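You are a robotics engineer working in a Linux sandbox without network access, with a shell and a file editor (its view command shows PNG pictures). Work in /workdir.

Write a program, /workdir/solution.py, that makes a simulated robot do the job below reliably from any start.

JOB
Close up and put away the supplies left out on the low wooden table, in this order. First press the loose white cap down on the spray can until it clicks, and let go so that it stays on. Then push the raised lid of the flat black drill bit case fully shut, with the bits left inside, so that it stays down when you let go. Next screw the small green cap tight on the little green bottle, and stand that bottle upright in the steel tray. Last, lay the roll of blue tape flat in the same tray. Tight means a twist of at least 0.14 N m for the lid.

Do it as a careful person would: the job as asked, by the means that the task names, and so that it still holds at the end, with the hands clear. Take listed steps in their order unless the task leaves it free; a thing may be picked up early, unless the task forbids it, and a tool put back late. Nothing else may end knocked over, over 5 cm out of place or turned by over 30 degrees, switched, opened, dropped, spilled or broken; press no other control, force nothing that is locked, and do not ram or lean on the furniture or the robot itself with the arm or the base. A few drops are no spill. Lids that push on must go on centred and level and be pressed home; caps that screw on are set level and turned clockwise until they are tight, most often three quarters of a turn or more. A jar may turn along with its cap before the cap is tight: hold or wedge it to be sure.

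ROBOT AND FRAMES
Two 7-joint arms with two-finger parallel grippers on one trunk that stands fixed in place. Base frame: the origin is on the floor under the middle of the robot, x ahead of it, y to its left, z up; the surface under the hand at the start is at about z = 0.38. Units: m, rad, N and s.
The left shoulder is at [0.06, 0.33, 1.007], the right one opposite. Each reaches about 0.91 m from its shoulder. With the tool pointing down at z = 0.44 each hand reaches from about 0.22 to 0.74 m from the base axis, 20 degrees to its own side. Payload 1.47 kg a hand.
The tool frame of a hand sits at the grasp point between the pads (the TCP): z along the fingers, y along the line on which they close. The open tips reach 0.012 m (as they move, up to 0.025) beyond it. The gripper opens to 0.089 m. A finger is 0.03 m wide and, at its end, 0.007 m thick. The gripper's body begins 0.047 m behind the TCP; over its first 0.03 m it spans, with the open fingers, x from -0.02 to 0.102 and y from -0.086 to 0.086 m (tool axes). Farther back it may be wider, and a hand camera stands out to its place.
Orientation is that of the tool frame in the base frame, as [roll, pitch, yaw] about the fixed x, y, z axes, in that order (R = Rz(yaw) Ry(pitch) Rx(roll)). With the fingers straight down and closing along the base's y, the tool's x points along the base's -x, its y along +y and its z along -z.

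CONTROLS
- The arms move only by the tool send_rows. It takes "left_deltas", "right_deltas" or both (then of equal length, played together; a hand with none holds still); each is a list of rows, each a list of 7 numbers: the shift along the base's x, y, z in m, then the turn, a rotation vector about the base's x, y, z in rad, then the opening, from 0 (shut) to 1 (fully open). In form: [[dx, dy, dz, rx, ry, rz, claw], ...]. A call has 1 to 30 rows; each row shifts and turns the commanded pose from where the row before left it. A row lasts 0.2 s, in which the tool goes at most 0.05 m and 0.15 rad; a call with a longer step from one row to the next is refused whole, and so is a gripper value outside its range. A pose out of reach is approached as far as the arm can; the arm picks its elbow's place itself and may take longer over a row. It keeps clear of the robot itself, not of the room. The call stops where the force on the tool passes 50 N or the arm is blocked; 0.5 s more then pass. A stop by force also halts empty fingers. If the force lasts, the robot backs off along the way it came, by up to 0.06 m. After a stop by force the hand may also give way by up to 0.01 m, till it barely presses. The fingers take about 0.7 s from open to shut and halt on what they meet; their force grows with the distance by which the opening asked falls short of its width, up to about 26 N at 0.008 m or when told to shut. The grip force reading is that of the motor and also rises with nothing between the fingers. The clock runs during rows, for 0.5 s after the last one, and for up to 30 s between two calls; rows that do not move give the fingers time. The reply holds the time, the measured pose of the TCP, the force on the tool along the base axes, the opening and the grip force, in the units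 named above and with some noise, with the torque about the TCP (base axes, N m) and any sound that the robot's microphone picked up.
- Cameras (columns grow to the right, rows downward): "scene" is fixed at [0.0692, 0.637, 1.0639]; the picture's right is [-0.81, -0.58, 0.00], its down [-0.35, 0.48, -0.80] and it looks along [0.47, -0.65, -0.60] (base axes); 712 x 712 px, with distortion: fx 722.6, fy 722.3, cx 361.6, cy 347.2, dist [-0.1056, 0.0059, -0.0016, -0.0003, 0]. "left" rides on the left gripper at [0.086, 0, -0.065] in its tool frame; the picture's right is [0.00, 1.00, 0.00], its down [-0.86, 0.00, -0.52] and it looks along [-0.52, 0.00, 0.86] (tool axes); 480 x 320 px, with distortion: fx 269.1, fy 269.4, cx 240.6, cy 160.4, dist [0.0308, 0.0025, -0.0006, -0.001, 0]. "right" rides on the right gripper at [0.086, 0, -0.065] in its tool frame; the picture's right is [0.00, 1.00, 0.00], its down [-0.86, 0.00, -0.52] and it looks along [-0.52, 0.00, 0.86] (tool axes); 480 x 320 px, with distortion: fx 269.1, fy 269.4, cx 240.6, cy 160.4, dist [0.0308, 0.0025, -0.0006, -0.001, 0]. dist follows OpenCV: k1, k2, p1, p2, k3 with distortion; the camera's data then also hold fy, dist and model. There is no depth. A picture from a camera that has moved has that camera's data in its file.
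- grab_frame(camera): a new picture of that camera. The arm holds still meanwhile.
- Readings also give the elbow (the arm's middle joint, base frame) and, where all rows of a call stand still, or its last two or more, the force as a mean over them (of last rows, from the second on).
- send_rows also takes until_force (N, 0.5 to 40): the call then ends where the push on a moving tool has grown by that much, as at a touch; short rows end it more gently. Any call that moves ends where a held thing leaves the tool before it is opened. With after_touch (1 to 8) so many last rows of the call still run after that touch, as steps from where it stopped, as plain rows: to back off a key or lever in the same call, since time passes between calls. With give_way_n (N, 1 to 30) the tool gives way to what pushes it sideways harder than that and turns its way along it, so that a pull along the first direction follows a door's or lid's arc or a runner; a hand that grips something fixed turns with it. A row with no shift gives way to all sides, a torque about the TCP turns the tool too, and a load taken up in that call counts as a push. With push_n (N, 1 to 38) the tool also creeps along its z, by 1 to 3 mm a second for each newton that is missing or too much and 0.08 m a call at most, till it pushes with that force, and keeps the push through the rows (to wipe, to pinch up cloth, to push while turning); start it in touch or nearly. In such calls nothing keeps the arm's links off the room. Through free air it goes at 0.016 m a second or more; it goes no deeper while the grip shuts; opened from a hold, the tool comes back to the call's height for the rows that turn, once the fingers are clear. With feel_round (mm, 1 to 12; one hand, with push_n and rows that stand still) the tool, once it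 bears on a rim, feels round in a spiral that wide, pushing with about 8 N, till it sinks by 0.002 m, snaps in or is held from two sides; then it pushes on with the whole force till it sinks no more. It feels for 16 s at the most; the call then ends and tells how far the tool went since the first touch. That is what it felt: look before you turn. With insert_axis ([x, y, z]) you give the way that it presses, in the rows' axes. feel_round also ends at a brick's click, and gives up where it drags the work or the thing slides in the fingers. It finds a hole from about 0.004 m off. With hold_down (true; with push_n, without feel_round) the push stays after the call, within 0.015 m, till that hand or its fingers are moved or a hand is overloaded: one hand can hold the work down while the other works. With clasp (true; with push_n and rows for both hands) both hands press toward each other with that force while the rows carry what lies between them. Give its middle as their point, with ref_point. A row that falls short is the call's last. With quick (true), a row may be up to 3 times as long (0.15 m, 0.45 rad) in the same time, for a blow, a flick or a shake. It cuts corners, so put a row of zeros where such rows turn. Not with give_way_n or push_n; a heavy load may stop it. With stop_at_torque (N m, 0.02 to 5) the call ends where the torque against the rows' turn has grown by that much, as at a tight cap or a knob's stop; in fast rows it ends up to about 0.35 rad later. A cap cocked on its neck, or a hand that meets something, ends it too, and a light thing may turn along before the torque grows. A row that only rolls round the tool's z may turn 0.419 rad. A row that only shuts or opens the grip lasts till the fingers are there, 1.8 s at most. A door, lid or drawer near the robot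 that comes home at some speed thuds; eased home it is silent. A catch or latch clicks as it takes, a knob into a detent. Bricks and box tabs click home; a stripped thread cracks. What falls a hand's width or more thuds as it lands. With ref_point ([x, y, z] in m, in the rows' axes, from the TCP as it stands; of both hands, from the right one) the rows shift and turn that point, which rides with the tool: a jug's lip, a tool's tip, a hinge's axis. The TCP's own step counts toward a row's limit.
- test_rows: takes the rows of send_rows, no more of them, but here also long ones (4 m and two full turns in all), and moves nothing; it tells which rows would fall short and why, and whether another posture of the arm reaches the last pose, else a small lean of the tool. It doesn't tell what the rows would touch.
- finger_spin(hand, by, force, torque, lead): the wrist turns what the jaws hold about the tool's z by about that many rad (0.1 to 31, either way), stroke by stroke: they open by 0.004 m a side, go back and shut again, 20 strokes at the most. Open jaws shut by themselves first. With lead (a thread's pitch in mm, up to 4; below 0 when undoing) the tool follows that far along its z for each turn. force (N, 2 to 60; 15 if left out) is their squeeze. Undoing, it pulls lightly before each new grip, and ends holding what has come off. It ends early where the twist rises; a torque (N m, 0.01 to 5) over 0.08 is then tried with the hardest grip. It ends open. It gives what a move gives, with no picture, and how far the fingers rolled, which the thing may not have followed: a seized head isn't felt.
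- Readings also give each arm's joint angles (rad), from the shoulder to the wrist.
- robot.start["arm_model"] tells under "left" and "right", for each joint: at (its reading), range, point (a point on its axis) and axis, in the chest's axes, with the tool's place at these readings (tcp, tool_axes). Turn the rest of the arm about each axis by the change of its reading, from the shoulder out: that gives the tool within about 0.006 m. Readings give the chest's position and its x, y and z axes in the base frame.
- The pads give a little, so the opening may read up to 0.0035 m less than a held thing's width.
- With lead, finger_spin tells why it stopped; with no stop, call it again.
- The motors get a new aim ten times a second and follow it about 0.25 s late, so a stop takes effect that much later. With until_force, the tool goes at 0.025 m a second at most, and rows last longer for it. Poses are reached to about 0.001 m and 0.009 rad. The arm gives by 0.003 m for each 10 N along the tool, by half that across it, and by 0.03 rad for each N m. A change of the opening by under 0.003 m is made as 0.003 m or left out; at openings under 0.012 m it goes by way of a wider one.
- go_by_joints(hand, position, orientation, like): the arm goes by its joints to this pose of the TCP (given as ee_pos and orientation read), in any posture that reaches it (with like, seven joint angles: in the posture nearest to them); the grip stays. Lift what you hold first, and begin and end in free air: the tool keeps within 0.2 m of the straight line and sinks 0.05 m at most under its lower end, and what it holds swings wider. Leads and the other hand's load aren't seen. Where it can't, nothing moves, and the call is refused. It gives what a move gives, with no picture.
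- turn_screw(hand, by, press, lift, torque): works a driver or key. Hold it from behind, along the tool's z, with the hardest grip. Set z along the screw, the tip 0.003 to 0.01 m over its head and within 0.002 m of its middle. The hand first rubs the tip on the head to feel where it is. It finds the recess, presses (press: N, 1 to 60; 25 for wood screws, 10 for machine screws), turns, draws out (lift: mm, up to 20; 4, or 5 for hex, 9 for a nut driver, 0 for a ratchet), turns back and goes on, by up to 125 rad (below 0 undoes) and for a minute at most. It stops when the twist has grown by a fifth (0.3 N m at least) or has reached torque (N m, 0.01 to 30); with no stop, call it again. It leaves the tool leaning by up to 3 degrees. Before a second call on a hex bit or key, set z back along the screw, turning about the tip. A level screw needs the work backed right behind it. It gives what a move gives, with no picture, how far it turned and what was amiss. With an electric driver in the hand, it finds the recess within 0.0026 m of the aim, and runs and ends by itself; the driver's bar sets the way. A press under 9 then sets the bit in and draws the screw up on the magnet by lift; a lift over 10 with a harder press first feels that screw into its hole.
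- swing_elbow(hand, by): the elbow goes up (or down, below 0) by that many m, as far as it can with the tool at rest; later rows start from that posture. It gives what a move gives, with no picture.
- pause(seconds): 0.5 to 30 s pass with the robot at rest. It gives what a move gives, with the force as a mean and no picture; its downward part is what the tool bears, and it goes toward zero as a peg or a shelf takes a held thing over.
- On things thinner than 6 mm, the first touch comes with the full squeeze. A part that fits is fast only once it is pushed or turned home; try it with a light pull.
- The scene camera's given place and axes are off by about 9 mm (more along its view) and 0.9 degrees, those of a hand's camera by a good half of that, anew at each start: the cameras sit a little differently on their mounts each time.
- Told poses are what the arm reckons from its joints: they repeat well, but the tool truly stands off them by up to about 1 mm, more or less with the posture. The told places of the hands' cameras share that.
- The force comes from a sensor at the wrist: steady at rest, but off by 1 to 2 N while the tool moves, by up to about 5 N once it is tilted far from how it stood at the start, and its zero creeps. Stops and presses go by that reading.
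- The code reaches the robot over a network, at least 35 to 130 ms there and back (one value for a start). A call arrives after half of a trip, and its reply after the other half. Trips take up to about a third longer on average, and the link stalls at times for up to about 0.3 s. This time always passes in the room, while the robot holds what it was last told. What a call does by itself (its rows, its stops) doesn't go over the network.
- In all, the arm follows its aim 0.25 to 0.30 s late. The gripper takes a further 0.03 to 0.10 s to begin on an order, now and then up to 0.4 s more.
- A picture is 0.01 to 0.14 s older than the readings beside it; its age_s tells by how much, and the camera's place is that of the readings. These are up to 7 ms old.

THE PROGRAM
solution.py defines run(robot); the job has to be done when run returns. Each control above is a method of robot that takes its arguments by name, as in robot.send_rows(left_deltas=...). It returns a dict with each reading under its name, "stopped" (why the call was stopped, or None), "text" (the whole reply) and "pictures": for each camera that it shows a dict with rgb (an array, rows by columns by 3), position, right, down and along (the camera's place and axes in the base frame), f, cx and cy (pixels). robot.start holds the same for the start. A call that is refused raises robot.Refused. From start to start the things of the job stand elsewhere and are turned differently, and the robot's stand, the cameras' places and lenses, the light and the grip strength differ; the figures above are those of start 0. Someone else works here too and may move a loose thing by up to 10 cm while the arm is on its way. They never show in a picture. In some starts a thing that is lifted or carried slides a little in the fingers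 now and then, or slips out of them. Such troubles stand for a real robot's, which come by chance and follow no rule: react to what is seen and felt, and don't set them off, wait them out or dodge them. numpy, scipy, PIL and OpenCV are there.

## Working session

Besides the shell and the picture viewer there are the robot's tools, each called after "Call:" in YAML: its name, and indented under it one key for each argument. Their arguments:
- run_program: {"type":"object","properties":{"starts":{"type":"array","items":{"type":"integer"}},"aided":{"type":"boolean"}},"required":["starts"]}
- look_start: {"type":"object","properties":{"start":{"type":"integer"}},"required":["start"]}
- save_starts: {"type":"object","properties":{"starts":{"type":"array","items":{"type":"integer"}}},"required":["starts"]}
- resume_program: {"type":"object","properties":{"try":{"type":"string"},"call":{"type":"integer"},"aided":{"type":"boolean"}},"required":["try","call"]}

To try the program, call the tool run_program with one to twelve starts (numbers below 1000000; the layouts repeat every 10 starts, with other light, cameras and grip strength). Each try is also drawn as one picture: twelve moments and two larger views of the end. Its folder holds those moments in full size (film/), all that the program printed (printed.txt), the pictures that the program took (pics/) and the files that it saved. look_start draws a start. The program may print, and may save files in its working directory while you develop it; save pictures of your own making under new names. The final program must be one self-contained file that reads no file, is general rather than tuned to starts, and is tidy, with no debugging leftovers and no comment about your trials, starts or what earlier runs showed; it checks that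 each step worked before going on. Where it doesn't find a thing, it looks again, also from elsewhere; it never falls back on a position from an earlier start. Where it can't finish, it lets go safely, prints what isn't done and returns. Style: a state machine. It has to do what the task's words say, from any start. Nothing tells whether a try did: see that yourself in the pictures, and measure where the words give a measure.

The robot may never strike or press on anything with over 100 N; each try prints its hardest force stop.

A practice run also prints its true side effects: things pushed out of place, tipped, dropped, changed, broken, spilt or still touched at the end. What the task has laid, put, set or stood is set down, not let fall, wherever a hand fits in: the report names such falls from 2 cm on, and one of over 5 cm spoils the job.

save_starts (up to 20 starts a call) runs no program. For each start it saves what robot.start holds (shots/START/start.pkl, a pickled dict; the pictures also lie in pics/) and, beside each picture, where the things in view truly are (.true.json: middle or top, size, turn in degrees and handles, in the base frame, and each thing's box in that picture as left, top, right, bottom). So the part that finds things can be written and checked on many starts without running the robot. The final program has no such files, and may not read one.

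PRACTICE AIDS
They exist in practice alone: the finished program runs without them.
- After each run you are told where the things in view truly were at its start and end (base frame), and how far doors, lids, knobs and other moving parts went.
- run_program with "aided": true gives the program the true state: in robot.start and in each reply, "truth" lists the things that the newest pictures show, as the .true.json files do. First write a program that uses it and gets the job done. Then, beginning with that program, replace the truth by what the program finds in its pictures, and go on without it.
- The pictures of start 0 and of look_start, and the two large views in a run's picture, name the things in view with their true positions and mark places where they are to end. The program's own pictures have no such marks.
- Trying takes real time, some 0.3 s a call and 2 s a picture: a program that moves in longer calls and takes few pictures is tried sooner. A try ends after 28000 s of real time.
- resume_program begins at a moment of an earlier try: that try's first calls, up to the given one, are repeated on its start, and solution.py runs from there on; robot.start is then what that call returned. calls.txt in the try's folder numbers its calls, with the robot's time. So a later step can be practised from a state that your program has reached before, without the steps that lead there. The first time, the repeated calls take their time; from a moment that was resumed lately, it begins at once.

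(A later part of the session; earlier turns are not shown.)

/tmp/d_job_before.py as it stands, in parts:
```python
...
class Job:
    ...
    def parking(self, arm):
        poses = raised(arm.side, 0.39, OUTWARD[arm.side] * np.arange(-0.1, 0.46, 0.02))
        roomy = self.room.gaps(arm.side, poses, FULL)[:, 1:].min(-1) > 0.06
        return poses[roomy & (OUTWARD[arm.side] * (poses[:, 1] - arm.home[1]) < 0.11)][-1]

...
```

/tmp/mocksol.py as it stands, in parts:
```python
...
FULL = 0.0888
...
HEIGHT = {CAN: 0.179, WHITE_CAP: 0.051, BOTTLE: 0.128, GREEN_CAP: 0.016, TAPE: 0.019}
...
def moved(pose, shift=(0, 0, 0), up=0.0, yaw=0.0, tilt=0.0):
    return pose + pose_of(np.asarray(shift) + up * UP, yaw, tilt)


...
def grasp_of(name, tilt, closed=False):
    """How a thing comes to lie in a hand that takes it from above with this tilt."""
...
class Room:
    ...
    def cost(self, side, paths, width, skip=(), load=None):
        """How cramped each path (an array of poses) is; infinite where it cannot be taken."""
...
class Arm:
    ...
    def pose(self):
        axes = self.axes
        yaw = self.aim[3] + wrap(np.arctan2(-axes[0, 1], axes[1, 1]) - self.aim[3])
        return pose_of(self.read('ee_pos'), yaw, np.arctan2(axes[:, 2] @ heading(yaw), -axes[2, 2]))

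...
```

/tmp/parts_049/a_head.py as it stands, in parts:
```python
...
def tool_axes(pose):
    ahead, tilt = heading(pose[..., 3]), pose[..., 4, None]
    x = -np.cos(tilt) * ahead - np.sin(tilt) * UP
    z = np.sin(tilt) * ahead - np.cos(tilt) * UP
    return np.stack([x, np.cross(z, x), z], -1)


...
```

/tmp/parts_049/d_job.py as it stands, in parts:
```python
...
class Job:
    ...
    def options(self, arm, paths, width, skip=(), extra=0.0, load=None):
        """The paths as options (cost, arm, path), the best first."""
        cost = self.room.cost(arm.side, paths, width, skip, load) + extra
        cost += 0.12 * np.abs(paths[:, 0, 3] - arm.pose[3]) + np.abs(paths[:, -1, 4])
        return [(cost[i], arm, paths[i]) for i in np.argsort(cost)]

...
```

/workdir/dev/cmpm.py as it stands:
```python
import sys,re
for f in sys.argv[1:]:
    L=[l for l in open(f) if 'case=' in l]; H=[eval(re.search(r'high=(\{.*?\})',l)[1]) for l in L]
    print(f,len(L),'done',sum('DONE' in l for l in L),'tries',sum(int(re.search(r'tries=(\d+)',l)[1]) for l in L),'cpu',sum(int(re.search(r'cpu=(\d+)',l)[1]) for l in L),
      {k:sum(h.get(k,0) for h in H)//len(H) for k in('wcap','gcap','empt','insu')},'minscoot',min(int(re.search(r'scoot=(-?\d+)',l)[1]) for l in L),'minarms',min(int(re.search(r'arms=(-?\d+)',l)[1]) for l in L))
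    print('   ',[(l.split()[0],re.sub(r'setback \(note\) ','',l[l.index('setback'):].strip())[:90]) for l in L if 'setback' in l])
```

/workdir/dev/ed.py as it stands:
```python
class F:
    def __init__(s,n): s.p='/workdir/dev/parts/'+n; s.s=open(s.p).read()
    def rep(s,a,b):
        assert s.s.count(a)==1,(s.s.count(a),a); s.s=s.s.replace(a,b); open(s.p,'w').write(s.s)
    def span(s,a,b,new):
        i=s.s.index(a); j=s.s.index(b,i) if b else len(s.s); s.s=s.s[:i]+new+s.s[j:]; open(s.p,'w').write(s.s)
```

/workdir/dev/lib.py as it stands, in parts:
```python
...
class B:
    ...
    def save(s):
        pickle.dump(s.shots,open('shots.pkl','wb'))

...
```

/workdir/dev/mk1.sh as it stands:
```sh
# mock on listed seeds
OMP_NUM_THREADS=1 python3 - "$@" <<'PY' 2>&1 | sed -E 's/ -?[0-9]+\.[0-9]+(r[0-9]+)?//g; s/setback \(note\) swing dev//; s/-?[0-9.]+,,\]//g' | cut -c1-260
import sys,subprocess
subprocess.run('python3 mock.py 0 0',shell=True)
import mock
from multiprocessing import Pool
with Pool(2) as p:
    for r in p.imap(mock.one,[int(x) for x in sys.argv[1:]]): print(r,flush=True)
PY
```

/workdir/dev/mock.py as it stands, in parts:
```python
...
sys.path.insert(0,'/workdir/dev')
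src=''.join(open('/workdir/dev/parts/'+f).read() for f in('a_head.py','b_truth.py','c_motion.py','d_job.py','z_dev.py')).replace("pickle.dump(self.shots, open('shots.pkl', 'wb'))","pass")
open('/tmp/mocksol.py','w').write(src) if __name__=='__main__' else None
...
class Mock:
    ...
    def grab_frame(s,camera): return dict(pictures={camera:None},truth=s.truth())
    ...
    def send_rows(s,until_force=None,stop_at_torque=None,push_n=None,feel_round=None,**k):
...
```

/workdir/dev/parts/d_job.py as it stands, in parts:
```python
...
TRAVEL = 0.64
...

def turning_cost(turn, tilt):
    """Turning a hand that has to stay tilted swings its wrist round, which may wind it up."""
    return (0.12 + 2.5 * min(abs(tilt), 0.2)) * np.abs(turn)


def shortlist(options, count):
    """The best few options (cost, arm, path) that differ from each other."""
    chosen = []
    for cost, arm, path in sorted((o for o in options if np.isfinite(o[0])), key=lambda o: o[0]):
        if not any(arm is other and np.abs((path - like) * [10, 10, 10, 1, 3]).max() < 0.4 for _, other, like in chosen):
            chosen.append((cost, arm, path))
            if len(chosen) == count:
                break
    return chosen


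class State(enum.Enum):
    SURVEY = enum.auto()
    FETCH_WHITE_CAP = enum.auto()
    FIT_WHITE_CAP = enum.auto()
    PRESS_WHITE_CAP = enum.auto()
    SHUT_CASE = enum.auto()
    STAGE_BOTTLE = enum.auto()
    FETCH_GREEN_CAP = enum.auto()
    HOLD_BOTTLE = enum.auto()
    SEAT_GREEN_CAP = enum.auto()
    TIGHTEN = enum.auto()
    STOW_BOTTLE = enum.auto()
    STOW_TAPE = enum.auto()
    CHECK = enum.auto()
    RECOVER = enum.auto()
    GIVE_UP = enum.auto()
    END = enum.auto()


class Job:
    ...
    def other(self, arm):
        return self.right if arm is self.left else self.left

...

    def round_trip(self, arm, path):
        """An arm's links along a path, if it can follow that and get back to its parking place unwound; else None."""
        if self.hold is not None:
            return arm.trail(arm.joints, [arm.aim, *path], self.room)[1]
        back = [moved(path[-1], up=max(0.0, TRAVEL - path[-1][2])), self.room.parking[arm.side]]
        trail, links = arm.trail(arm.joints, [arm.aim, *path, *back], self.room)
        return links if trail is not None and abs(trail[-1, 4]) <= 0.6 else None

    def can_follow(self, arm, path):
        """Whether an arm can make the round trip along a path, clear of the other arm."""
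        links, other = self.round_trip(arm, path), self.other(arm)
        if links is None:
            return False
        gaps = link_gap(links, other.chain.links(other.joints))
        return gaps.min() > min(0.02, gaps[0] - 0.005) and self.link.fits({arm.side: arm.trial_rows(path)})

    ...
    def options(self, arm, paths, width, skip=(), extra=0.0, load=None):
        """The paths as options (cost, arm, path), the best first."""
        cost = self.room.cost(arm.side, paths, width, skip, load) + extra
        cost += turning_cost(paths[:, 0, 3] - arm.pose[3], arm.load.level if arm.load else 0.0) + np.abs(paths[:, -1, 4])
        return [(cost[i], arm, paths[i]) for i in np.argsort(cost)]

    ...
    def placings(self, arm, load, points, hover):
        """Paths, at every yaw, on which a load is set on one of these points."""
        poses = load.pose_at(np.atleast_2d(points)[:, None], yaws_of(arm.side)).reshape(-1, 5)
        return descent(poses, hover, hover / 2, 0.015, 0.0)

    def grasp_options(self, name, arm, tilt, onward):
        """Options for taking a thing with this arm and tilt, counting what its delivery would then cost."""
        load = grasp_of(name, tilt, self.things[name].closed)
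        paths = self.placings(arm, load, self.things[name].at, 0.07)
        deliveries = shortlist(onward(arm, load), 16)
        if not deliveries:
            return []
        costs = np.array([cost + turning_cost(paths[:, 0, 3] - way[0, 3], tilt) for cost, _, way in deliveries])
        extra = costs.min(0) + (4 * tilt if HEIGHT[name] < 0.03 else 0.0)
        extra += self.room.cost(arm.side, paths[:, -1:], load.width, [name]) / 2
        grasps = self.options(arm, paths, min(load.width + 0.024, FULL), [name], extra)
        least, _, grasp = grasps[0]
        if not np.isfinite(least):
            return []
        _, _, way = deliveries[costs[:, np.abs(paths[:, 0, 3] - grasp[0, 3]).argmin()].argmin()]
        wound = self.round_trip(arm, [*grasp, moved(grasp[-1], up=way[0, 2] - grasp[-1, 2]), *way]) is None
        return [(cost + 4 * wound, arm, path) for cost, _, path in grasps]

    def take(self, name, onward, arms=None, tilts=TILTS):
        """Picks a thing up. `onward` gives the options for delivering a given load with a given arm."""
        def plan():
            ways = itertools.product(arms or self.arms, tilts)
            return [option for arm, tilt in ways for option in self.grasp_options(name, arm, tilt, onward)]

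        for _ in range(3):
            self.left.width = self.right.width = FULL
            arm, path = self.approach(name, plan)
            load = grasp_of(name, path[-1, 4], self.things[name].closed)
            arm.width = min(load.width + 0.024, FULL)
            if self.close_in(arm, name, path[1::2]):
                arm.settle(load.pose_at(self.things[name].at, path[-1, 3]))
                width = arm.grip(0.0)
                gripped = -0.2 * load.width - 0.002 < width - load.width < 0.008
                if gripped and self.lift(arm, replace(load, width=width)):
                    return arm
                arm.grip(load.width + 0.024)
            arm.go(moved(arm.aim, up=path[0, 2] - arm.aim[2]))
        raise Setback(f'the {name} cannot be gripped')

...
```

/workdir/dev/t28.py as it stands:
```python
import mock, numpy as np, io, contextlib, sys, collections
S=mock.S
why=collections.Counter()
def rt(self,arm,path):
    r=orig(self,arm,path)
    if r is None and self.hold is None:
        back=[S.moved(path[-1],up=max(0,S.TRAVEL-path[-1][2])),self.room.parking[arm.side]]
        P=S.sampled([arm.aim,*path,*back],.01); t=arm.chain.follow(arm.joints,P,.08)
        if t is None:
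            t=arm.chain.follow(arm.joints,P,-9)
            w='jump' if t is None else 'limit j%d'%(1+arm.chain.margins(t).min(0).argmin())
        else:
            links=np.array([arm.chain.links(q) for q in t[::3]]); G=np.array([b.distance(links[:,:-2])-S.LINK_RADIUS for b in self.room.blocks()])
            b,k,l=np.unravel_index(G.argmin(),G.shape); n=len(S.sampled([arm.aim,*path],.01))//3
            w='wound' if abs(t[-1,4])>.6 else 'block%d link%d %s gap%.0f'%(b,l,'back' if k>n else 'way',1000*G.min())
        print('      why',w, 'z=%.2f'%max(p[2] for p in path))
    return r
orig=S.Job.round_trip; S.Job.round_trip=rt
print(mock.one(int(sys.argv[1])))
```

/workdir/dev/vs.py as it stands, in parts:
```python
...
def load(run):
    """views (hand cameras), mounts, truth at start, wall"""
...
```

```bash
cd /workdir/dev; cp /tmp/parts_049/d_job.py /tmp/d_job_049.py; python3 - <<'E'
from ed import F
f=F('d_job.py')
f.span('''def turning_cost(turn, tilt):''','''def shortlist(options, count):''','')
f.rep('''        cost += turning_cost(paths[:, 0, 3] - arm.pose[3], arm.load.level if arm.load else 0.0) + np.abs(paths[:, -1, 4])
''','''        cost += 0.12 * np.abs(paths[:, 0, 3] - arm.pose[3]) + np.abs(paths[:, -1, 4])
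''')
f.span('''        deliveries = shortlist(onward(arm, load), 16)''','''    def take(self, name''','''        deliveries = shortlist(onward(arm, load), 6)
        if not deliveries:
            return []
        extra = 0.06 * np.abs(paths[:, 0, 3] - deliveries[0][2][0, 3]) + (4 * tilt if HEIGHT[name] < 0.03 else 0.0)
        extra += self.room.cost(arm.side, paths[:, -1:], load.width, [name]) / 2
        grasps = self.options(arm, paths, min(load.width + 0.024, FULL), [name], extra)
        least, _, grasp = grasps[0]
        if not np.isfinite(least):
            return []
        trips = ((cost, [*grasp, moved(grasp[-1], up=way[0, 2] - grasp[-1, 2]), *way]) for cost, _, way in deliveries)
        delivery = next((cost for cost, trip in trips if self.round_trip(arm, trip) is not None), deliveries[0][0] + 4)
        print('      grasp', arm.side, tilt, grasp[0, 3].round(2), '%.2f %.2f best %.2f' % (least, delivery, deliveries[0][0]))  #DEV
        return [(cost + delivery, arm, path) for cost, _, path in grasps]

''')
E
python3 mock.py 0 0; for s in 0 7 25; do OMP_NUM_THREADS=1 python3 t28.py $s >/dev/null;  sed -n '/^fetch white cap/,/^shut case/p' /tmp/mock$s.txt | grep -E "try|why|fit|unwind|grasp" | cut -c1-150 | awk '/why/{printf "%s;", substr($0,11); next} {print ""; printf "%s ", $0}' | sed 's/block/b/g;s/link/l/g' | cut -c1-260; done
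```

```text
      grasp right 0.0 -0.45 1.71 0.38 best 0.38 wound z=0.62;
      grasp right 0.15 -2.55 0.94 0.42 best 0.37 wound z=0.62;wound z=0.62;limit j5 z=0.62;limit j5 z=0.62;b1 l12 way gap-1 z=0.62;b1 l12 way gap5 z=0.62;
      grasp right 0.3 -2.7 0.92 4.49 best 0.49 wound z=0.62;
      grasp right 0.45 -2.85 1.09 0.83 best 0.69 
      grasp right 0.6 -2.85 1.25 0.85 best 0.85 
    try right cost 1.36 [ 0.2791 -0.1694  0.418  -2.55    0.15  ] 
fit white cap 
    try right cost 0.54 [ 0.3833 -0.3955  0.565  -1.05    0.15  ] wound z=0.62;wound z=0.62;wound z=0.65;wound z=0.65;b1 l12 way gap-21 z=0.68;b1 l12 way gap-21 z=0.68;b1 l12 way gap-20 z=0.71;b1 l12 way gap-20 z=0.71;wound z=0.62;wound z=0.62;
    try right cost 0.60 [ 0.3833 -0.3954  0.565  -0.6     0.15  ] wound z=0.62;wound z=0.62;wound z=0.65;wound z=0.65;b1 l12 way gap-17 z=0.68;b1 l12 way gap-17 z=0.68;b1 l12 way gap-16 z=0.71;b1 l12 way gap-16 z=0.71;wound z=0.62;wound z=0.62;
    try right cost 0.69 [ 0.3833 -0.3954  0.565  -0.15    0.15  ] wound z=0.62;wound z=0.62;wound z=0.65;wound z=0.65;wound z=0.68;wound z=0.68;b1 l12 way gap-19 z=0.71;b1 l12 way gap-19 z=0.71;wound z=0.62;wound z=0.62;
    try right cost 0.85 [ 0.3832 -0.3955  0.565  -1.5     0.15  ] b1 l12 back gap-6 z=0.62;b1 l12 back gap-8 z=0.62;b1 l12 back gap-12 z=0.65;b1 l12 back gap-8 z=0.65;wound z=0.68;b1 l12 way gap-15 z=0.68;wound z=0.71;wound z=0.71;wound z=0.62;wound z=0.62;
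    try right cost 1.41 [ 0.3833 -0.3954  0.565   0.3     0.15  ] wound z=0.62;wound z=0.62;limit j5 z=0.65;limit j5 z=0.65;wound z=0.68;wound z=0.68;b1 l12 way gap11 z=0.71;
b1 l12 back gap5 z=0.62;
      grasp right 0.0 0.45 0.96 0.34 best 0.26 b1 l12 way gap-1 z=0.62;b1 l12 way gap14 z=0.62;
      grasp right 0.15 -2.7 0.96 0.42 best 0.32 wound z=0.62;
      grasp right 0.3 -3.0 1.16 0.51 best 0.46 wound z=0.62;
      grasp right 0.45 -3.0 1.44 0.66 best 0.61 b1 l8 way gap-54 z=0.62;b1 l8 way gap-54 z=0.62;b1 l8 way gap-54 z=0.62;limit j5 z=0.62;b1 l8 way gap-54 z=0.62;b1 l8 way gap-54 z=0.62;
      grasp right 0.6 -4.35 1.76 4.76 best 0.76 
    try right cost 1.31 [ 0.2791 -0.0694  0.418   0.45    0.    ] 
    try right cost 1.37 [ 0.2791 -0.0694  0.418  -0.15    0.    ] 
    try right cost 1.38 [ 0.2791 -0.0694  0.418  -2.7     0.15  ] 
fit white cap 
    try right cost 0.51 [ 0.4603 -0.1634  0.565  -1.05    0.15  ] b1 l12 way gap9 z=0.63;b1 l12 way gap8 z=0.63;b1 l12 way gap9 z=0.65;b1 l12 back gap9 z=0.65;b1 l12 way gap10 z=0.68;b1 l12 back gap10 z=0.68;b1 l12 way gap12 z=0.71;b1 l12 back gap12 z=0.71;b1 
    try right cost 0.57 [ 0.4603 -0.1634  0.565  -0.6     0.15  ] b1 l12 way gap1 z=0.63;b1 l12 way gap1 z=0.63;b1 l12 back gap2 z=0.65;b1 l12 way gap1 z=0.65;b1 l12 back gap3 z=0.68;b1 l12 way gap2 z=0.68;b1 l12 back gap6 z=0.71;b1 l12 way gap5 z=0.71;b1 l12 
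    try right cost 0.62 [ 0.4603 -0.1634  0.565  -0.15    0.15  ] b1 l12 back gap-9 z=0.63;b1 l12 way gap-10 z=0.63;b1 l12 way gap-9 z=0.65;b1 l12 back gap-9 z=0.65;b1 l12 way gap-8 z=0.68;b1 l12 back gap-8 z=0.68;b1 l12 way gap-5 z=0.71;b1 l12 back gap-5 z=0.
    try right cost 0.71 [ 0.4602 -0.1634  0.565  -1.5     0.15  ] b1 l12 way gap12 z=0.63;b1 l12 way gap11 z=0.63;b1 l12 way gap12 z=0.65;b1 l12 back gap13 z=0.65;b1 l12 way gap13 z=0.68;b1 l12 back gap14 z=0.68;
b0 l6 way gap15 z=0.62;
      grasp left 0.15 4.5 1.96 6.71 best 2.71 b0 l6 way gap7 z=0.62;
      grasp left 0.3 4.65 2.21 11.11 best 7.11 
      grasp left 0.45 3.75 2.70 4.25 best 4.25 
      grasp left 0.6 3.6 2.74 3.28 best 3.28 b1 l12 way gap-28 z=0.62;b1 l12 way gap-3 z=0.62;b1 l12 way gap-19 z=0.62;
      grasp right 0.0 -1.35 1.34 5.39 best 1.39 b1 l12 way gap-19 z=0.62;b1 l12 way gap-5 z=0.62;b1 l12 way gap4 z=0.62;
      grasp right 0.15 -1.95 1.16 4.79 best 0.79 b1 l12 way gap-8 z=0.62;b1 l12 way gap5 z=0.62;b1 l12 way gap8 z=0.62;wound z=0.62;
      grasp right 0.3 -2.55 1.57 4.69 best 0.69 b1 l8 way gap-17 z=0.62;b1 l8 way gap-17 z=0.62;b1 l8 way gap-17 z=0.62;wound z=0.62;
      grasp right 0.45 -4.2 1.65 4.84 best 0.84 b1 l8 way gap-36 z=0.62;b1 l8 way gap-36 z=0.62;b1 l8 way gap-36 z=0.62;wound z=0.62;b1 l8 way gap-36 z=0.62;
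      grasp right 0.6 -4.35 1.70 4.99 best 0.99 
    try right cost 5.95 [ 0.2791 -0.1194  0.418  -1.95    0.15  ] 
fit white cap 
    try right cost 0.88 [ 0.5246 -0.1797  0.565  -1.05    0.15  ] b1 l12 back gap-16 z=0.62;b1 l12 way gap-16 z=0.62;b1 l12 way gap-14 z=0.65;b1 l12 back gap-14 z=0.65;b1 l12 way gap-13 z=0.68;b1 l12 back gap-13 z=0.68;b1 l12 way gap-10 z=0.71;b1 l12 back gap-
    try right cost 0.95 [ 0.5246 -0.1797  0.565  -0.6     0.15  ] b1 l12 back gap-21 z=0.62;b1 l12 way gap-22 z=0.62;b1 l12 way gap-20 z=0.65;b1 l12 back gap-20 z=0.65;b1 l12 way gap-19 z=0.68;b1 l12 back gap-18 z=0.68;b1 l12 way gap-16 z=0.71;b1 l12 back gap-
    try right cost 1.00 [ 0.5246 -0.1797  0.565  -0.15    0.15  ] b1 l12 back gap-30 z=0.62;b1 l12 way gap-31 z=0.62;b1 l12 way gap-30 z=0.65;b1 l12 back gap-30 z=0.65;b1 l12 way gap-28 z=0.68;b1 l12 back gap-28 z=0.68;b1 l12 way gap-25 z=0.71;b1 l12 back gap-
  setback (note) unwind spray can 
    try right cost 0.79 [ 0.5246 -0.1797  0.565  -0.15    0.15  ] b1 l12 way gap1 z=0.76;b1 l12 way gap-1 z=0.76;b1 l12 way gap-1 z=0.76;b1 l12 way gap-2 z=0.76;b1 l12 way gap-2 z=0.76;b1 l12 way gap-3 z=0.76;b1 l12 way gap-4 z=0.76;b1 l12 back gap-4 z=0.76;
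    try right cost 0.85 [ 0.5246 -0.1797  0.565  -0.6     0.15  ] b1 l12 way gap12 z=0.76;b1 l12 way gap11 z=0.76;b1 l12 way gap9 z=0.76;b1 l12 way gap8 z=0.76;b1 l12 way gap6 z=0.76;b1 l12 way gap5 z=0.76;b1 l12 way gap3 z=0.76;b1 l12 back gap3 z=0.76;
    try right cost 0.89 [ 0.5246 -0.1797  0.565  -1.05    0.15  ] 
```

```bash
cd /workdir; cp solution.py /tmp/sol_049_vision.py; cat > solution.py <<'E'
import numpy as np
from PIL import Image
def run(robot):
    r=robot.start
    print({k:r[k] for k in r if k.startswith('right_')})
    p=robot.grab_frame(camera='right')['pictures']['right']['rgb']
    Image.fromarray(p).save('held_a.png')
E
ls runs/049_start300/pics | head -30; sed -n 1,3p runs/049_start300/printed.txt; ls runs/049_start300
```

```text
000_left.json
000_left.png
000_right.json
000_right.png
000_scene.json
000_scene.png
001_left.json
001_left.png
002_right.json
002_right.png
007_left.json
007_left.png
011_right.json
011_right.png
017_left.json
017_left.png
021_left.json
021_left.png
024_left.json
024_left.png
036_right.json
036_right.png
039_right.json
039_right.png
043_right.json
043_right.png
057_right.json
057_right.png
059_right.json
059_right.png
calls.txt
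film
film.png
log.txt
pics
printed.txt
shots.seq
solution.py
```

Call:
resume_program:
  try: "049_start300"
  call: 66

```text
start 300: the program ran to its end; ended at 136 s after 1 calls; force stops 0; side effects: spray paint/cap is still touched; picture: runs/050_start300/film.png
truly, at the start (base frame, m): spray can middle [0.383, -0.396, 0.469], turned 67.0 degrees; drill bit case lid middle [0.545, 0.01, 0.428], turned to 100.0 degrees (shut 0.0, open 120.0); empty oil bottle middle [0.7, 0.169, 0.444], turned -156.0 degrees; bolt dish top [0.311, 0.009, 0.384], turned -5.0 degrees; insulating tape middle [0.409, 0.137, 0.389], turned -175.0 degrees; lid middle [0.28, -0.17, 0.406], turned -90.0 degrees; lid middle [0.57, 0.25, 0.388], turned -90.0 degrees; drill bit case middle [0.51, 0.01, 0.39], turned -90.0 degrees; drill bit middle [0.524, 0.01, 0.387], turned -90.0 degrees; drill bit middle [0.51, 0.015, 0.387], turned -90.0 degrees; drill bit middle [0.496, 0.02, 0.387], turned -90.0 degrees; parts tray middle [0.311, 0.009, 0.392], turned -5.0 degrees; job sheet middle [0.556, 0.136, 0.381], its own corners [[0.511, 0.214, 0.38], [0.466, 0.119, 0.381], [0.6, 0.057, 0.38], [0.645, 0.152, 0.38]], 100% lying open; box bolt middle [0.324, 0.049, 0.39], turned -40.0 degrees; box bolt middle [0.274, 0.051, 0.39], turned 31.0 degrees
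truly, at the end (base frame, m): spray can middle [0.383, -0.396, 0.469], turned 67.0 degrees; drill bit case lid middle [0.545, 0.01, 0.428], turned to 100.0 degrees (shut 0.0, open 120.0); empty oil bottle middle [0.7, 0.169, 0.444], turned -156.0 degrees; bolt dish top [0.311, 0.009, 0.384], turned -5.0 degrees; insulating tape middle [0.409, 0.137, 0.389], turned -175.0 degrees; lid middle [0.412, -0.208, 0.75], turned 51.0 degrees; lid middle [0.57, 0.25, 0.388], turned -90.0 degrees; drill bit case middle [0.51, 0.01, 0.39], turned -90.0 degrees; parts tray middle [0.311, 0.009, 0.392], turned -5.0 degrees; drill bit middle [0.524, 0.01, 0.387], turned -90.0 degrees; drill bit middle [0.51, 0.015, 0.387], turned -90.0 degrees
truly, parts that move: drill bit case lid turns from 0 (shut) to 120 (open) degrees: 100 at the start, 100 to 100 on the way, 100 at the end
{'right_ee_pos': [0.42, -0.2099, 0.7604], 'right_orientation': [-3.136, -0.2, 2.908], 'right_contact_force': [0.8, -0.2, -0.2], 'right_torque': [0.03, 0.12, -0.01], 'right_opening': 0.0587, 'right_finger_force': 25.1, 'right_joint angles': [-0.229, 0.258, 0.497, 2.419, -0.051, 0.674, -2.601], 'right_elbow': [0.182, -0.333, 1.278]}
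```

```bash
cd /workdir; ls runs/049_start300/pics | sed -n 31,44p; python3 - <<'E'
from PIL import Image
import glob
fs=sorted(glob.glob('runs/049_start300/pics/*_right.png'))
fs=[f for f in fs if 57<=int(f.split('/')[-1][:3])<=70][-1:]+['runs/050_start300/held_a.png']
print(fs)
W=Image.new('RGB',(480*len(fs),320))
for i,f in enumerate(fs): W.paste(Image.open(f),(480*i,0))
W.save('pics/m0.png')
E
```

```text
062_right.json
062_right.png
065_right.json
065_right.png
067_right.json
067_right.png
091_left.json
091_left.png
095_right.json
095_right.png
100_left.json
100_left.png
104_left.json
104_left.png
['runs/049_start300/pics/067_right.png', 'runs/050_start300/held_a.png']
```

View /workdir/pics/m0.png

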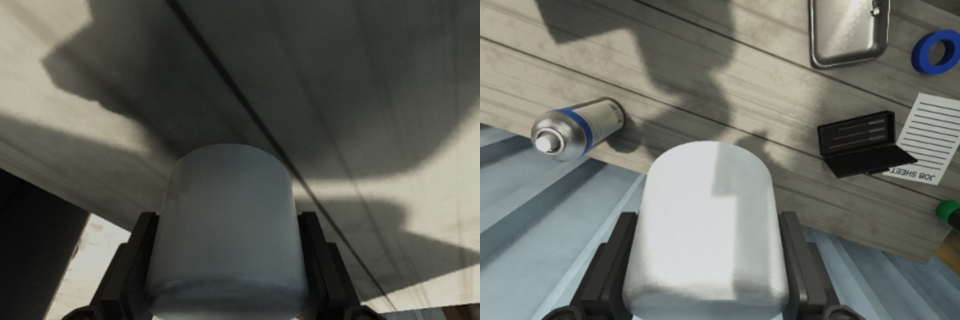

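```bash
cd /workdir; cat /tmp/parts_049/a_head.py > solution.py; cat >> solution.py <<'E'

def run(robot):
    a=np.array([0.42,-0.21,0.76,-0.2282,-0.2]); b=np.array([0.3809,-0.3978,0.6261,-0.75,0.3])
    P=np.linspace(a,b,13)
    for p,q in zip(P,P[1:]):
        spin=Rotation.from_matrix(tool_axes(q)@tool_axes(p).T).as_rotvec()
        r=robot.send_rows(right_deltas=[[*(q-p)[:3],*spin,0.0]])
        print(r['time'],r['right_ee_pos'],r['right_contact_force'],r['right_opening'],r['stopped'])
        if r['right_opening']<0.03: break
E
```

```text
(no output)
```

Call:
resume_program:
  try: "049_start300"
  call: 66

```text
start 300: the program ran to its end; ended at 148 s after 12 calls; force stops 0; side effects: spray paint/cap is still touched; picture: runs/051_start300/film.png
truly, at the start (base frame, m): spray can middle [0.383, -0.396, 0.469], turned 67.0 degrees; drill bit case lid middle [0.545, 0.01, 0.428], turned to 100.0 degrees (shut 0.0, open 120.0); empty oil bottle middle [0.7, 0.169, 0.444], turned -156.0 degrees; bolt dish top [0.311, 0.009, 0.384], turned -5.0 degrees; insulating tape middle [0.409, 0.137, 0.389], turned -175.0 degrees; lid middle [0.28, -0.17, 0.406], turned -90.0 degrees; lid middle [0.57, 0.25, 0.388], turned -90.0 degrees; drill bit case middle [0.51, 0.01, 0.39], turned -90.0 degrees; drill bit middle [0.524, 0.01, 0.387], turned -90.0 degrees; drill bit middle [0.51, 0.015, 0.387], turned -90.0 degrees; drill bit middle [0.496, 0.02, 0.387], turned -90.0 degrees; parts tray middle [0.311, 0.009, 0.392], turned -5.0 degrees; job sheet middle [0.556, 0.136, 0.381], its own corners [[0.511, 0.214, 0.38], [0.466, 0.119, 0.381], [0.6, 0.057, 0.38], [0.645, 0.152, 0.38]], 100% lying open; box bolt middle [0.324, 0.049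, 0.39], turned -40.0 degrees; box bolt middle [0.274, 0.051, 0.39], turned 31.0 degrees
truly, at the end (base frame, m): spray can middle [0.383, -0.396, 0.469], turned 67.0 degrees; drill bit case lid middle [0.545, 0.01, 0.428], turned to 100.0 degrees (shut 0.0, open 120.0); empty oil bottle middle [0.7, 0.169, 0.444], turned -156.0 degrees; insulating tape middle [0.409, 0.137, 0.389], turned -175.0 degrees; lid middle [0.379, -0.395, 0.614], turned 18.0 degrees; lid middle [0.57, 0.25, 0.388], turned -90.0 degrees
truly, parts that move: drill bit case lid turns from 0 (shut) to 120 (open) degrees: 100 at the start, 100 to 100 on the way, 100 at the end
136.9 [0.4164, -0.2256, 0.7491] [0.3, -0.3, -0.2] 0.0587 None
137.8 [0.4128, -0.2405, 0.7382] [0.6, -0.2, 0.4] 0.0587 None
139.4 [0.41, -0.2566, 0.7268] [0.2, 0.1, 0.2] 0.0587 None
140.3 [0.407, -0.2713, 0.716] [0.2, -0.2, 0.3] 0.0587 None
141.2 [0.4028, -0.2867, 0.7043] [0.3, 0.3, -0.3] 0.0587 None
142.2 [0.3996, -0.3033, 0.6934] [0.6, -0.4, -0.4] 0.0587 None
143.1 [0.3966, -0.3184, 0.6823] [0.7, 0.1, -0.3] 0.0587 None
144.0 [0.3933, -0.334, 0.6707] [0.3, -0.1, -0.1] 0.0587 None
144.9 [0.3904, -0.3498, 0.6602] [0.0, 0.1, -0.2] 0.0587 None
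145.8 [0.3874, -0.3652, 0.6483] [0.7, 0.2, 0.1] 0.0587 None
146.8 [0.3836, -0.3806, 0.6371] [0.1, 0.3, -0.2] 0.0587 None
147.7 [0.3803, -0.3966, 0.6266] [0.0, 0.1, -0.2] 0.0587 None
```

```bash
cd /workdir/dev; cp final_045.py ../solution.py; python3 - <<'E'
from ed import F
f=F('d_job.py')
f.rep('''    def round_trip(self, arm, path):''','''    def round_trip(self, arm, path, gap=0.015):''')
f.span('''        if self.hold is not None:
            return arm.trail(''','''    def can_follow(''','''        back = [moved(path[-1], up=max(0.0, TRAVEL - path[-1][2])), self.room.parking[arm.side]]
        if self.hold is not None:
            back = []
        trail, links = arm.trail(arm.joints, [arm.aim, *path, *back], self.room, gap=gap)
        return None if trail is None or back and abs(trail[-1, 4]) > 0.6 else links

''')
f.span('''        trips = ((cost, [*grasp''','''    def take(self, name''','''        delivery = deliveries[0][0] + 4
        for rank, (cost, _, way) in enumerate(deliveries):
            if self.round_trip(arm, [*grasp, moved(grasp[-1], up=way[0, 2] - grasp[-1, 2]), *way], 0.02) is not None:
                delivery = cost + 0.3 * rank
                break
        print('      grasp', arm.side, tilt, grasp[0, 3].round(2), '%.2f %.2f best %.2f' % (least, delivery, deliveries[0][0]))  #DEV
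        return [(cost + delivery, arm, path) for cost, _, path in grasps]

''')
E
(OMP_NUM_THREADS=1 timeout 570 python3 mock.py 0 50 > /tmp/new3_0_50.out 2>&1); python3 cmpm.py /tmp/base_0_50.out /tmp/new3_0_50.out; head -10 /tmp/new3_0_50.out | cut -c1-200
```

```text
/tmp/base_0_50.out 50 done 50 tries 1178 cpu 712 {'wcap': 47, 'gcap': 110, 'empt': 33, 'insu': 24} minscoot 52 minarms 33
    [('10', 'unwind spray can'), ('14', 'by joints | joints dev 0.199 sink 0.007'), ('25', 'unwind spray can'), ('27', 'unwind tape | relay tape'), ('46', 'unwind spray can')]
/tmp/new3_0_50.out 50 done 50 tries 1190 cpu 781 {'wcap': 46, 'gcap': 110, 'empt': 33, 'insu': 24} minscoot 52 minarms 34
    [('25', 'unwind spray can'), ('27', 'unwind tape | relay tape')]
0 case=[51, 1] DONE t=314 scoot=102@130 arms=46 high={'wcap': 66, 'gcap': 123, 'empt': 25, 'insu': 16} tries=27 calls=188 cpu=28  
1 case=[51, 1] DONE t=311 scoot=119@122 arms=38 high={'wcap': 47, 'gcap': 108, 'empt': 29, 'insu': 21} tries=23 calls=187 cpu=16  
2 case=[56, 6] DONE t=300 scoot=127@124 arms=42 high={'wcap': 38, 'empt': 56, 'gcap': 125, 'insu': 23} tries=23 calls=180 cpu=13  
3 case=[51, 11] DONE t=320 scoot=149@129 arms=68 high={'wcap': 42, 'empt': 50, 'gcap': 108, 'insu': 51} tries=26 calls=189 cpu=16  
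4 case=[51, 6] DONE t=319 scoot=124@139 arms=42 high={'wcap': 52, 'empt': 46, 'gcap': 118, 'insu': 36} tries=23 calls=190 cpu=15  
5 case=[51, 6] DONE t=321 scoot=160@135 arms=42 high={'wcap': 56, 'empt': 55, 'gcap': 123, 'insu': 13} tries=23 calls=185 cpu=16  
6 case=[51, 1] DONE t=305 scoot=97@180 arms=55 high={'wcap': 45, 'gcap': 104, 'empt': 30, 'insu': 25} tries=23 calls=184 cpu=14  
7 case=[51, 11] DONE t=316 scoot=144@130 arms=47 high={'wcap': 44, 'empt': 43, 'gcap': 115, 'insu': 12} tries=24 calls=191 cpu=15  
8 case=[51, -19] DONE t=303 scoot=60@182 arms=36 high={'wcap': 56, 'gcap': 105, 'empt': 19, 'insu': 16} tries=23 calls=188 cpu=12  
9 case=[51, 1] DONE t=300 scoot=105@154 arms=38 high={'wcap': 47, 'gcap': 104, 'empt': 29, 'insu': 19} tries=23 calls=180 cpu=16  
```

```bash
cd /workdir/dev; ls -lt /tmp/mk_*.out | head -8; (OMP_NUM_THREADS=1 timeout 575 python3 mock.py 1000 1050 > /tmp/new3_1000.out 2>&1); python3 cmpm.py /tmp/new3_1000.out; grep -v DONE /tmp/new3_1000.out | cut -c1-250
```

```text
-rw-r--r-- 1 agent agent 10919 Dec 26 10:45 /tmp/mk_1020_1140.out
-rw-r--r-- 1 agent agent  5589 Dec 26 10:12 /tmp/mk_1000_1100.out
-rw-r--r-- 1 agent agent  7053 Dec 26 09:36 /tmp/mk_10_130.out
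-rw-r--r-- 1 agent agent 52890 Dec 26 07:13 /tmp/mk_0_120.out
-rw-r--r-- 1 agent agent  6009 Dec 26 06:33 /tmp/mk_0_60.out
/tmp/new3_1000.out 50 done 49 tries 1184 cpu 763 {'wcap': 47, 'gcap': 108, 'empt': 36, 'insu': 24} minscoot 21 minarms 33
    [('1006', 'unwind spray can'), ('1046', 'by joints'), ('1048', 'unwind green cap | setback: no clear way to the green cap | unwind green cap | setback: no')]
1048 case=[56, -24] FAIL t=199 scoot=106@149 arms=9000 high={'wcap': 47} tries=21 calls=120 cpu=7  setback (note) unwind green cap | setback: no clear way to the green cap | setback (note) unwind green cap | setback: no clear way to the green cap | i
recover
Traceback (most recent call last):
  File "/workdir/dev/mock.py", line 142, in one
    try: S.run(m)
         ~~~~~^^^
  File "/tmp/mocksol.py", line 1453, in run
    Job(robot).run()
    ~~~~~~~~~~~~~~^^
  File "/tmp/mocksol.py", line 735, in run
    state = getattr(self, state.name.lower())()
  File "/workdir/dev/mock.py", line 135, in rec
    if self.setbacks>1: raise Refused('too many')
                        ^^^^^^^^^^^^^^^^^^^^^^^^^
Refused: too many
```

```bash
cd /workdir/dev; grep -E "FAIL" /tmp/mk_1020_1140.out | cut -c1-200; OMP_NUM_THREADS=1 python3 t28.py 1048 >/dev/null;  sed -n '/^stage bottle/,/^recover/p' /tmp/mock1048.txt | grep -E "try|why|^[a-z]|unwind|grasp|hold" | cut -c1-150 | awk '/why/{printf "%s;", substr($0,11); next} {print ""; printf "%s ", $0}' | sed 's/block/b/g;s/link/l/g' | cut -c1-260 | head -40; python3 - <<'E'
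import mock
m=mock.Mock(1048)
for k,v in m.T.items(): print(k,[round(float(x),3) for x in v['centre']])
E
```

```text
1048 case=[56, -24] FAIL t=202 scoot=21@100 arms=9000 calls=122 cpu=6  setback (note) unwind green cap | setback: no clear way to the green cap | setback (note) unwind green cap | setback: no clear wa
1125 case=[56, -24] FAIL t=207 scoot=20@100 arms=9000 calls=125 cpu=6  setback (note) unwind green cap | setback: no clear way to the green cap | setback (note) unwind green cap | setback: no clear wa
1126 case=[61, -24] FAIL t=152 scoot=106@117 arms=9000 calls=88 cpu=4  setback (note) unwind green cap | setback (note) relay green cap | setback (note) unwind green cap | setback: no clear way to the
spray can [0.563, -0.432, 0.469]
drill bit case lid [0.595, -0.24, 0.428]
empty oil bottle [0.751, -0.207, 0.444]Traceback (most recent call last):
  File "<stdin>", line 3, in <module>
KeyError: 'centre'
```

```bash
cd /workdir/dev; grep -nE "try|why|^[a-z]|unwind|grasp|hold" /tmp/mock1048.txt | sed -n '/stage bottle/,$p' | cut -c1-150 | head -50; python3 - <<'E'
import mock
m=mock.Mock(1048)
for k,v in m.T.items():
    if 'centre' in v: print(k,[round(float(x),3) for x in v['centre']])
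E
```

```text
spray can [0.563, -0.432, 0.469]
drill bit case lid [0.595, -0.24, 0.428]
empty oil bottle [0.751, -0.207, 0.444]
insulating tape [0.469, -0.172, 0.389]
wcap [0.33, -0.42, 0.406]
box bolt [0.422, -0.341, 0.39]
parts tray [0.446, -0.365, 0.392]
gcap [0.62, 0.0, 0.388]
job sheet [0.606, -0.115, 0.381]
drill bit [0.574, -0.24, 0.387]
drill bit case [0.56, -0.24, 0.39]
```

```bash
cd /workdir/dev; sed -i 's/def rt(self,arm,path):/def rt(self,arm,path,gap=.015):/; s/r=orig(self,arm,path)/r=orig(self,arm,path,gap)/' t28.py; OMP_NUM_THREADS=1 python3 t28.py 1048 >/dev/null;  sed -n '/^stage bottle/,/^recover/p' /tmp/mock1048.txt | grep -E "try|why|^[a-z]|unwind|grasp|hold" | cut -c1-150 | awk '/why/{printf "%s;", substr($0,11); next} {print ""; printf "%s ", $0}' | sed 's/block/b/g;s/link/l/g' | cut -c1-260 | head -40
```

```text
stage bottle 
      grasp left 0.3 -0.45 2.49 0.61 best 0.61 
      grasp left 0.45 -0.3 2.90 0.70 best 0.70 
      grasp left 0.6 -0.15 3.57 0.83 best 0.83 
      grasp right 0.3 0.45 2.49 0.51 best 0.51 wound z=0.48;
      grasp right 0.45 0.45 2.91 1.18 best 0.75 
      grasp right 0.6 0.45 3.62 0.96 best 0.96 
    try right cost 2.99 [ 0.6147 -0.0024  0.4111  0.45    0.3   ] 
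    try right cost 0.49 [ 0.561  -0.0269  0.4112  0.45    0.3   ] 
    hold [ 0.5111 -0.1082  0.38    0.007   0.96  ] cost 2.20 rank 2 [ 0.2  0.6  0.4  2.4 -2.3  0.7 -0.4] 
    hold [ 0.5278 -0.1192  0.38   -0.0266  0.96  ] cost 2.26 rank 4 [ 0.5  0.6  0.1  2.3 -2.3  0.6 -0.3] 
    hold [ 0.5111 -0.1082  0.38    0.082   0.96  ] cost 2.26 rank 5 [ 0.2  0.6  0.4  2.4 -2.5  0.7 -0.4] 
      grasp right 0.15 0.0 3.09 0.82 best 0.82 
      grasp right 0.3 -0.15 1.19 0.97 best 0.97 
      grasp right 0.45 0.0 1.09 1.12 best 1.12 
      grasp right 0.6 0.0 1.17 1.27 best 1.27 
    try right cost 2.16 [ 0.7456 -0.2064  0.5197 -0.15    0.3   ] 
    try right cost 0.97 [ 0.5058 -0.1074  0.5196 -0.15    0.3   ] 
fetch green cap 
  setback (note) unwind green cap 
recover 
stage bottle limit j4 z=0.48;limit j4 z=0.48;limit j4 z=0.48;
      grasp left 0.15 4.95 2.86 2.18 best 0.70 jump z=0.48;jump z=0.48;jump z=0.48;
      grasp left 0.3 4.95 3.10 2.14 best 0.73 limit j7 z=0.48;limit j7 z=0.48;limit j7 z=0.48;limit j7 z=0.48;jump z=0.48;jump z=0.48;
      grasp left 0.45 -1.05 3.63 4.83 best 0.83 
      grasp left 0.6 -0.9 4.23 0.96 best 0.96 
      grasp right 0.0 -1.5 1.50 1.00 best 1.00 
      grasp right 0.15 -1.35 2.66 1.04 best 1.04 
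      grasp right 0.3 0.15 5.88 1.17 best 1.17 
      grasp right 0.45 0.15 13.63 1.69 best 1.69 
    try right cost 2.51 [ 0.5662 -0.0254  0.4085 -1.5     0.    ] 
    try right cost 0.94 [ 0.5658 -0.0245  0.4085 -1.5     0.    ] 
    hold [ 0.5124 -0.1086  0.38    0.0051  0.96  ] cost 2.24 rank 1 [ 0.2  0.6  0.4  2.4 -2.3  0.7 -0.4] 
    hold [ 0.5124 -0.1086  0.38    0.0801  0.96  ] cost 2.30 rank 3 [ 0.2  0.6  0.4  2.4 -2.5  0.7 -0.4] 
fetch green cap 
  setback (note) unwind green cap 
recover 
```

```bash
cd /workdir/dev; python3 - <<'E'
from ed import F
f=F('d_job.py')
f.span('''def shortlist(options, count):''','''class State(enum.Enum):''','''def shortlist(options, count):
    """The best few options (cost, arm, path) that differ from each other."""
    chosen = []
    for cost, arm, path in sorted((o for o in options if np.isfinite(o[0])), key=lambda o: o[0]):
        gaps = [np.abs((path - like) * [10, 10, 10, 1, 3]).max() for _, other, like in chosen if other is arm]
        if min(gaps, default=np.inf) >= 0.4:
            chosen.append((cost, arm, path))
            if len(chosen) == count:
                break
    return chosen


''')
f.span('''    def grasp_options(self, name, arm, tilt, onward):''','''    def take(self, name''','''    def delivery_cost(self, arm, grasp, deliveries):
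        """What the first delivery costs that an arm can make straight from a grasp; more if it has to unwind first."""
        for rank, (cost, _, path) in enumerate(deliveries):
            lifted = moved(grasp[-1], up=path[0, 2] - grasp[-1, 2])
            if self.round_trip(arm, [*grasp, lifted, *path], 0.02) is not None:
                return cost + 0.3 * rank
        return deliveries[0][0] + 4

    def grasp_options(self, name, arm, tilt, onward):
        """Options for taking a thing with this arm and tilt, counting what its delivery would then cost."""
        load = grasp_of(name, tilt, self.things[name].closed)
        deliveries = shortlist(onward(arm, load), 6)
        if not deliveries:
            return []
        paths = self.placings(arm, load, self.things[name].at, 0.07)
        extra = 0.06 * np.abs(paths[:, 0, 3] - deliveries[0][2][0, 3]) + (4 * tilt if HEIGHT[name] < 0.03 else 0.0)
        extra += self.room.cost(arm.side, paths[:, -1:], load.width, [name]) / 2
        grasps = self.options(arm, paths, min(load.width + 0.024, FULL), [name], extra)
        least, _, grasp = grasps[0]
        if not np.isfinite(least):
            return []
        delivery = self.delivery_cost(arm, grasp, deliveries)
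        return [(cost + delivery, arm, path) for cost, _, path in grasps]

''')
E
diff /tmp/parts_049/d_job.py parts/d_job.py | head -150; sh mk1.sh 0 3 8 2>&1 | grep case=; sh build.sh final; awk 'length>120' ../solution.py | wc -l; sh build.sh vision
```

```text
43a44,55
> def shortlist(options, count):
>     """The best few options (cost, arm, path) that differ from each other."""
>     chosen = []
>     for cost, arm, path in sorted((o for o in options if np.isfinite(o[0])), key=lambda o: o[0]):
>         gaps = [np.abs((path - like) * [10, 10, 10, 1, 3]).max() for _, other, like in chosen if other is arm]
>         if min(gaps, default=np.inf) >= 0.4:
>             chosen.append((cost, arm, path))
>             if len(chosen) == count:
>                 break
>     return chosen
> 
> 
150,151c162,163
<     def can_return(self, arm, path):
<         """Whether an arm can follow a path, clear of the other arm, and get back to its parking place unwound."""
---
>     def round_trip(self, arm, path, gap=0.015):
>         """An arm's links along a path, if it can follow that and get back to its parking place unwound; else None."""
155,156c167,173
<         trail, links = arm.trail(arm.joints, [arm.aim, *path, *back], self.room)
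<         if trail is None or abs(trail[-1, 4]) > 0.6 and self.hold is None:
---
>         trail, links = arm.trail(arm.joints, [arm.aim, *path, *back], self.room, gap=gap)
>         return None if trail is None or back and abs(trail[-1, 4]) > 0.6 else links
> 
>     def can_follow(self, arm, path):
>         """Whether an arm can make the round trip along a path, clear of the other arm."""
>         links, other = self.round_trip(arm, path), self.other(arm)
>         if links is None:
158d174
<         other = self.other(arm)
160c176
<         return gaps.min() > min(0.02, gaps[0] - 0.005)
---
>         return gaps.min() > min(0.02, gaps[0] - 0.005) and self.link.fits({arm.side: arm.trial_rows(path)})
165,166c181
<             whole = [*way, *path[1:]]
<             if self.can_return(arm, whole) and self.link.fits({arm.side: arm.trial_rows(whole)}):
---
>             if self.can_follow(arm, [*way, *path[1:]]):
200,203c215
<         failed = []
<         for _, arm, path in sorted((o for o in options if np.isfinite(o[0])), key=lambda o: o[0]):
<             if any(arm is other and np.abs((path - tried) * [10, 10, 10, 1, 3]).max() < 0.4 for other, tried in failed):
<                 continue
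---
>         for _, arm, path in shortlist(options, 10):
208,210d219
<             failed.append((arm, path))
<             if len(failed) == 10:
<                 break
305a315,322
>     def delivery_cost(self, arm, grasp, deliveries):
>         """What the first delivery costs that an arm can make straight from a grasp; more if it has to unwind first."""
>         for rank, (cost, _, path) in enumerate(deliveries):
>             lifted = moved(grasp[-1], up=path[0, 2] - grasp[-1, 2])
>             if self.round_trip(arm, [*grasp, lifted, *path], 0.02) is not None:
>                 return cost + 0.3 * rank
>         return deliveries[0][0] + 4
> 
308a326,328
>         deliveries = shortlist(onward(arm, load), 6)
>         if not deliveries:
>             return []
310,311c330
<         extra, _, delivery = onward(arm, load)[0]
<         extra += (4 * tilt if HEIGHT[name] < 0.03 else 0.0) + 0.06 * np.abs(paths[:, 0, 3] - delivery[0, 3])
---
>         extra = 0.06 * np.abs(paths[:, 0, 3] - deliveries[0][2][0, 3]) + (4 * tilt if HEIGHT[name] < 0.03 else 0.0)
317,320c336,337
<         lifted = moved(grasp[-1], up=delivery[0, 2] - grasp[-1, 2])
<         trail, _ = arm.trail(arm.joints, [arm.aim, *grasp, lifted, *delivery], self.room, gap=0.02)
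<         winding = 4.0 if trail is None else max(abs(trail[-1, 4]) - 1.0, 0.0)
<         return [(cost + winding, arm, path) for cost, _, path in grasps]
---
>         delivery = self.delivery_cost(arm, grasp, deliveries)
>         return [(cost + delivery, arm, path) for cost, _, path in grasps]
0 case=[51, 1] DONE t=314 scoot=102@130 arms=46 high={'wcap': 66, 'gcap': 123, 'empt': 25, 'insu': 16} tries=27 calls=188 cpu=27  
3 case=[51, 11] DONE t=320 scoot=149@129 arms=68 high={'wcap': 42, 'empt': 50, 'gcap': 108, 'insu': 51} tries=26 calls=189 cpu=16  
8 case=[51, -19] DONE t=303 scoot=60@182 arms=36 high={'wcap': 56, 'gcap': 105, 'empt': 19, 'insu': 16} tries=23 calls=188 cpu=11  
0
```

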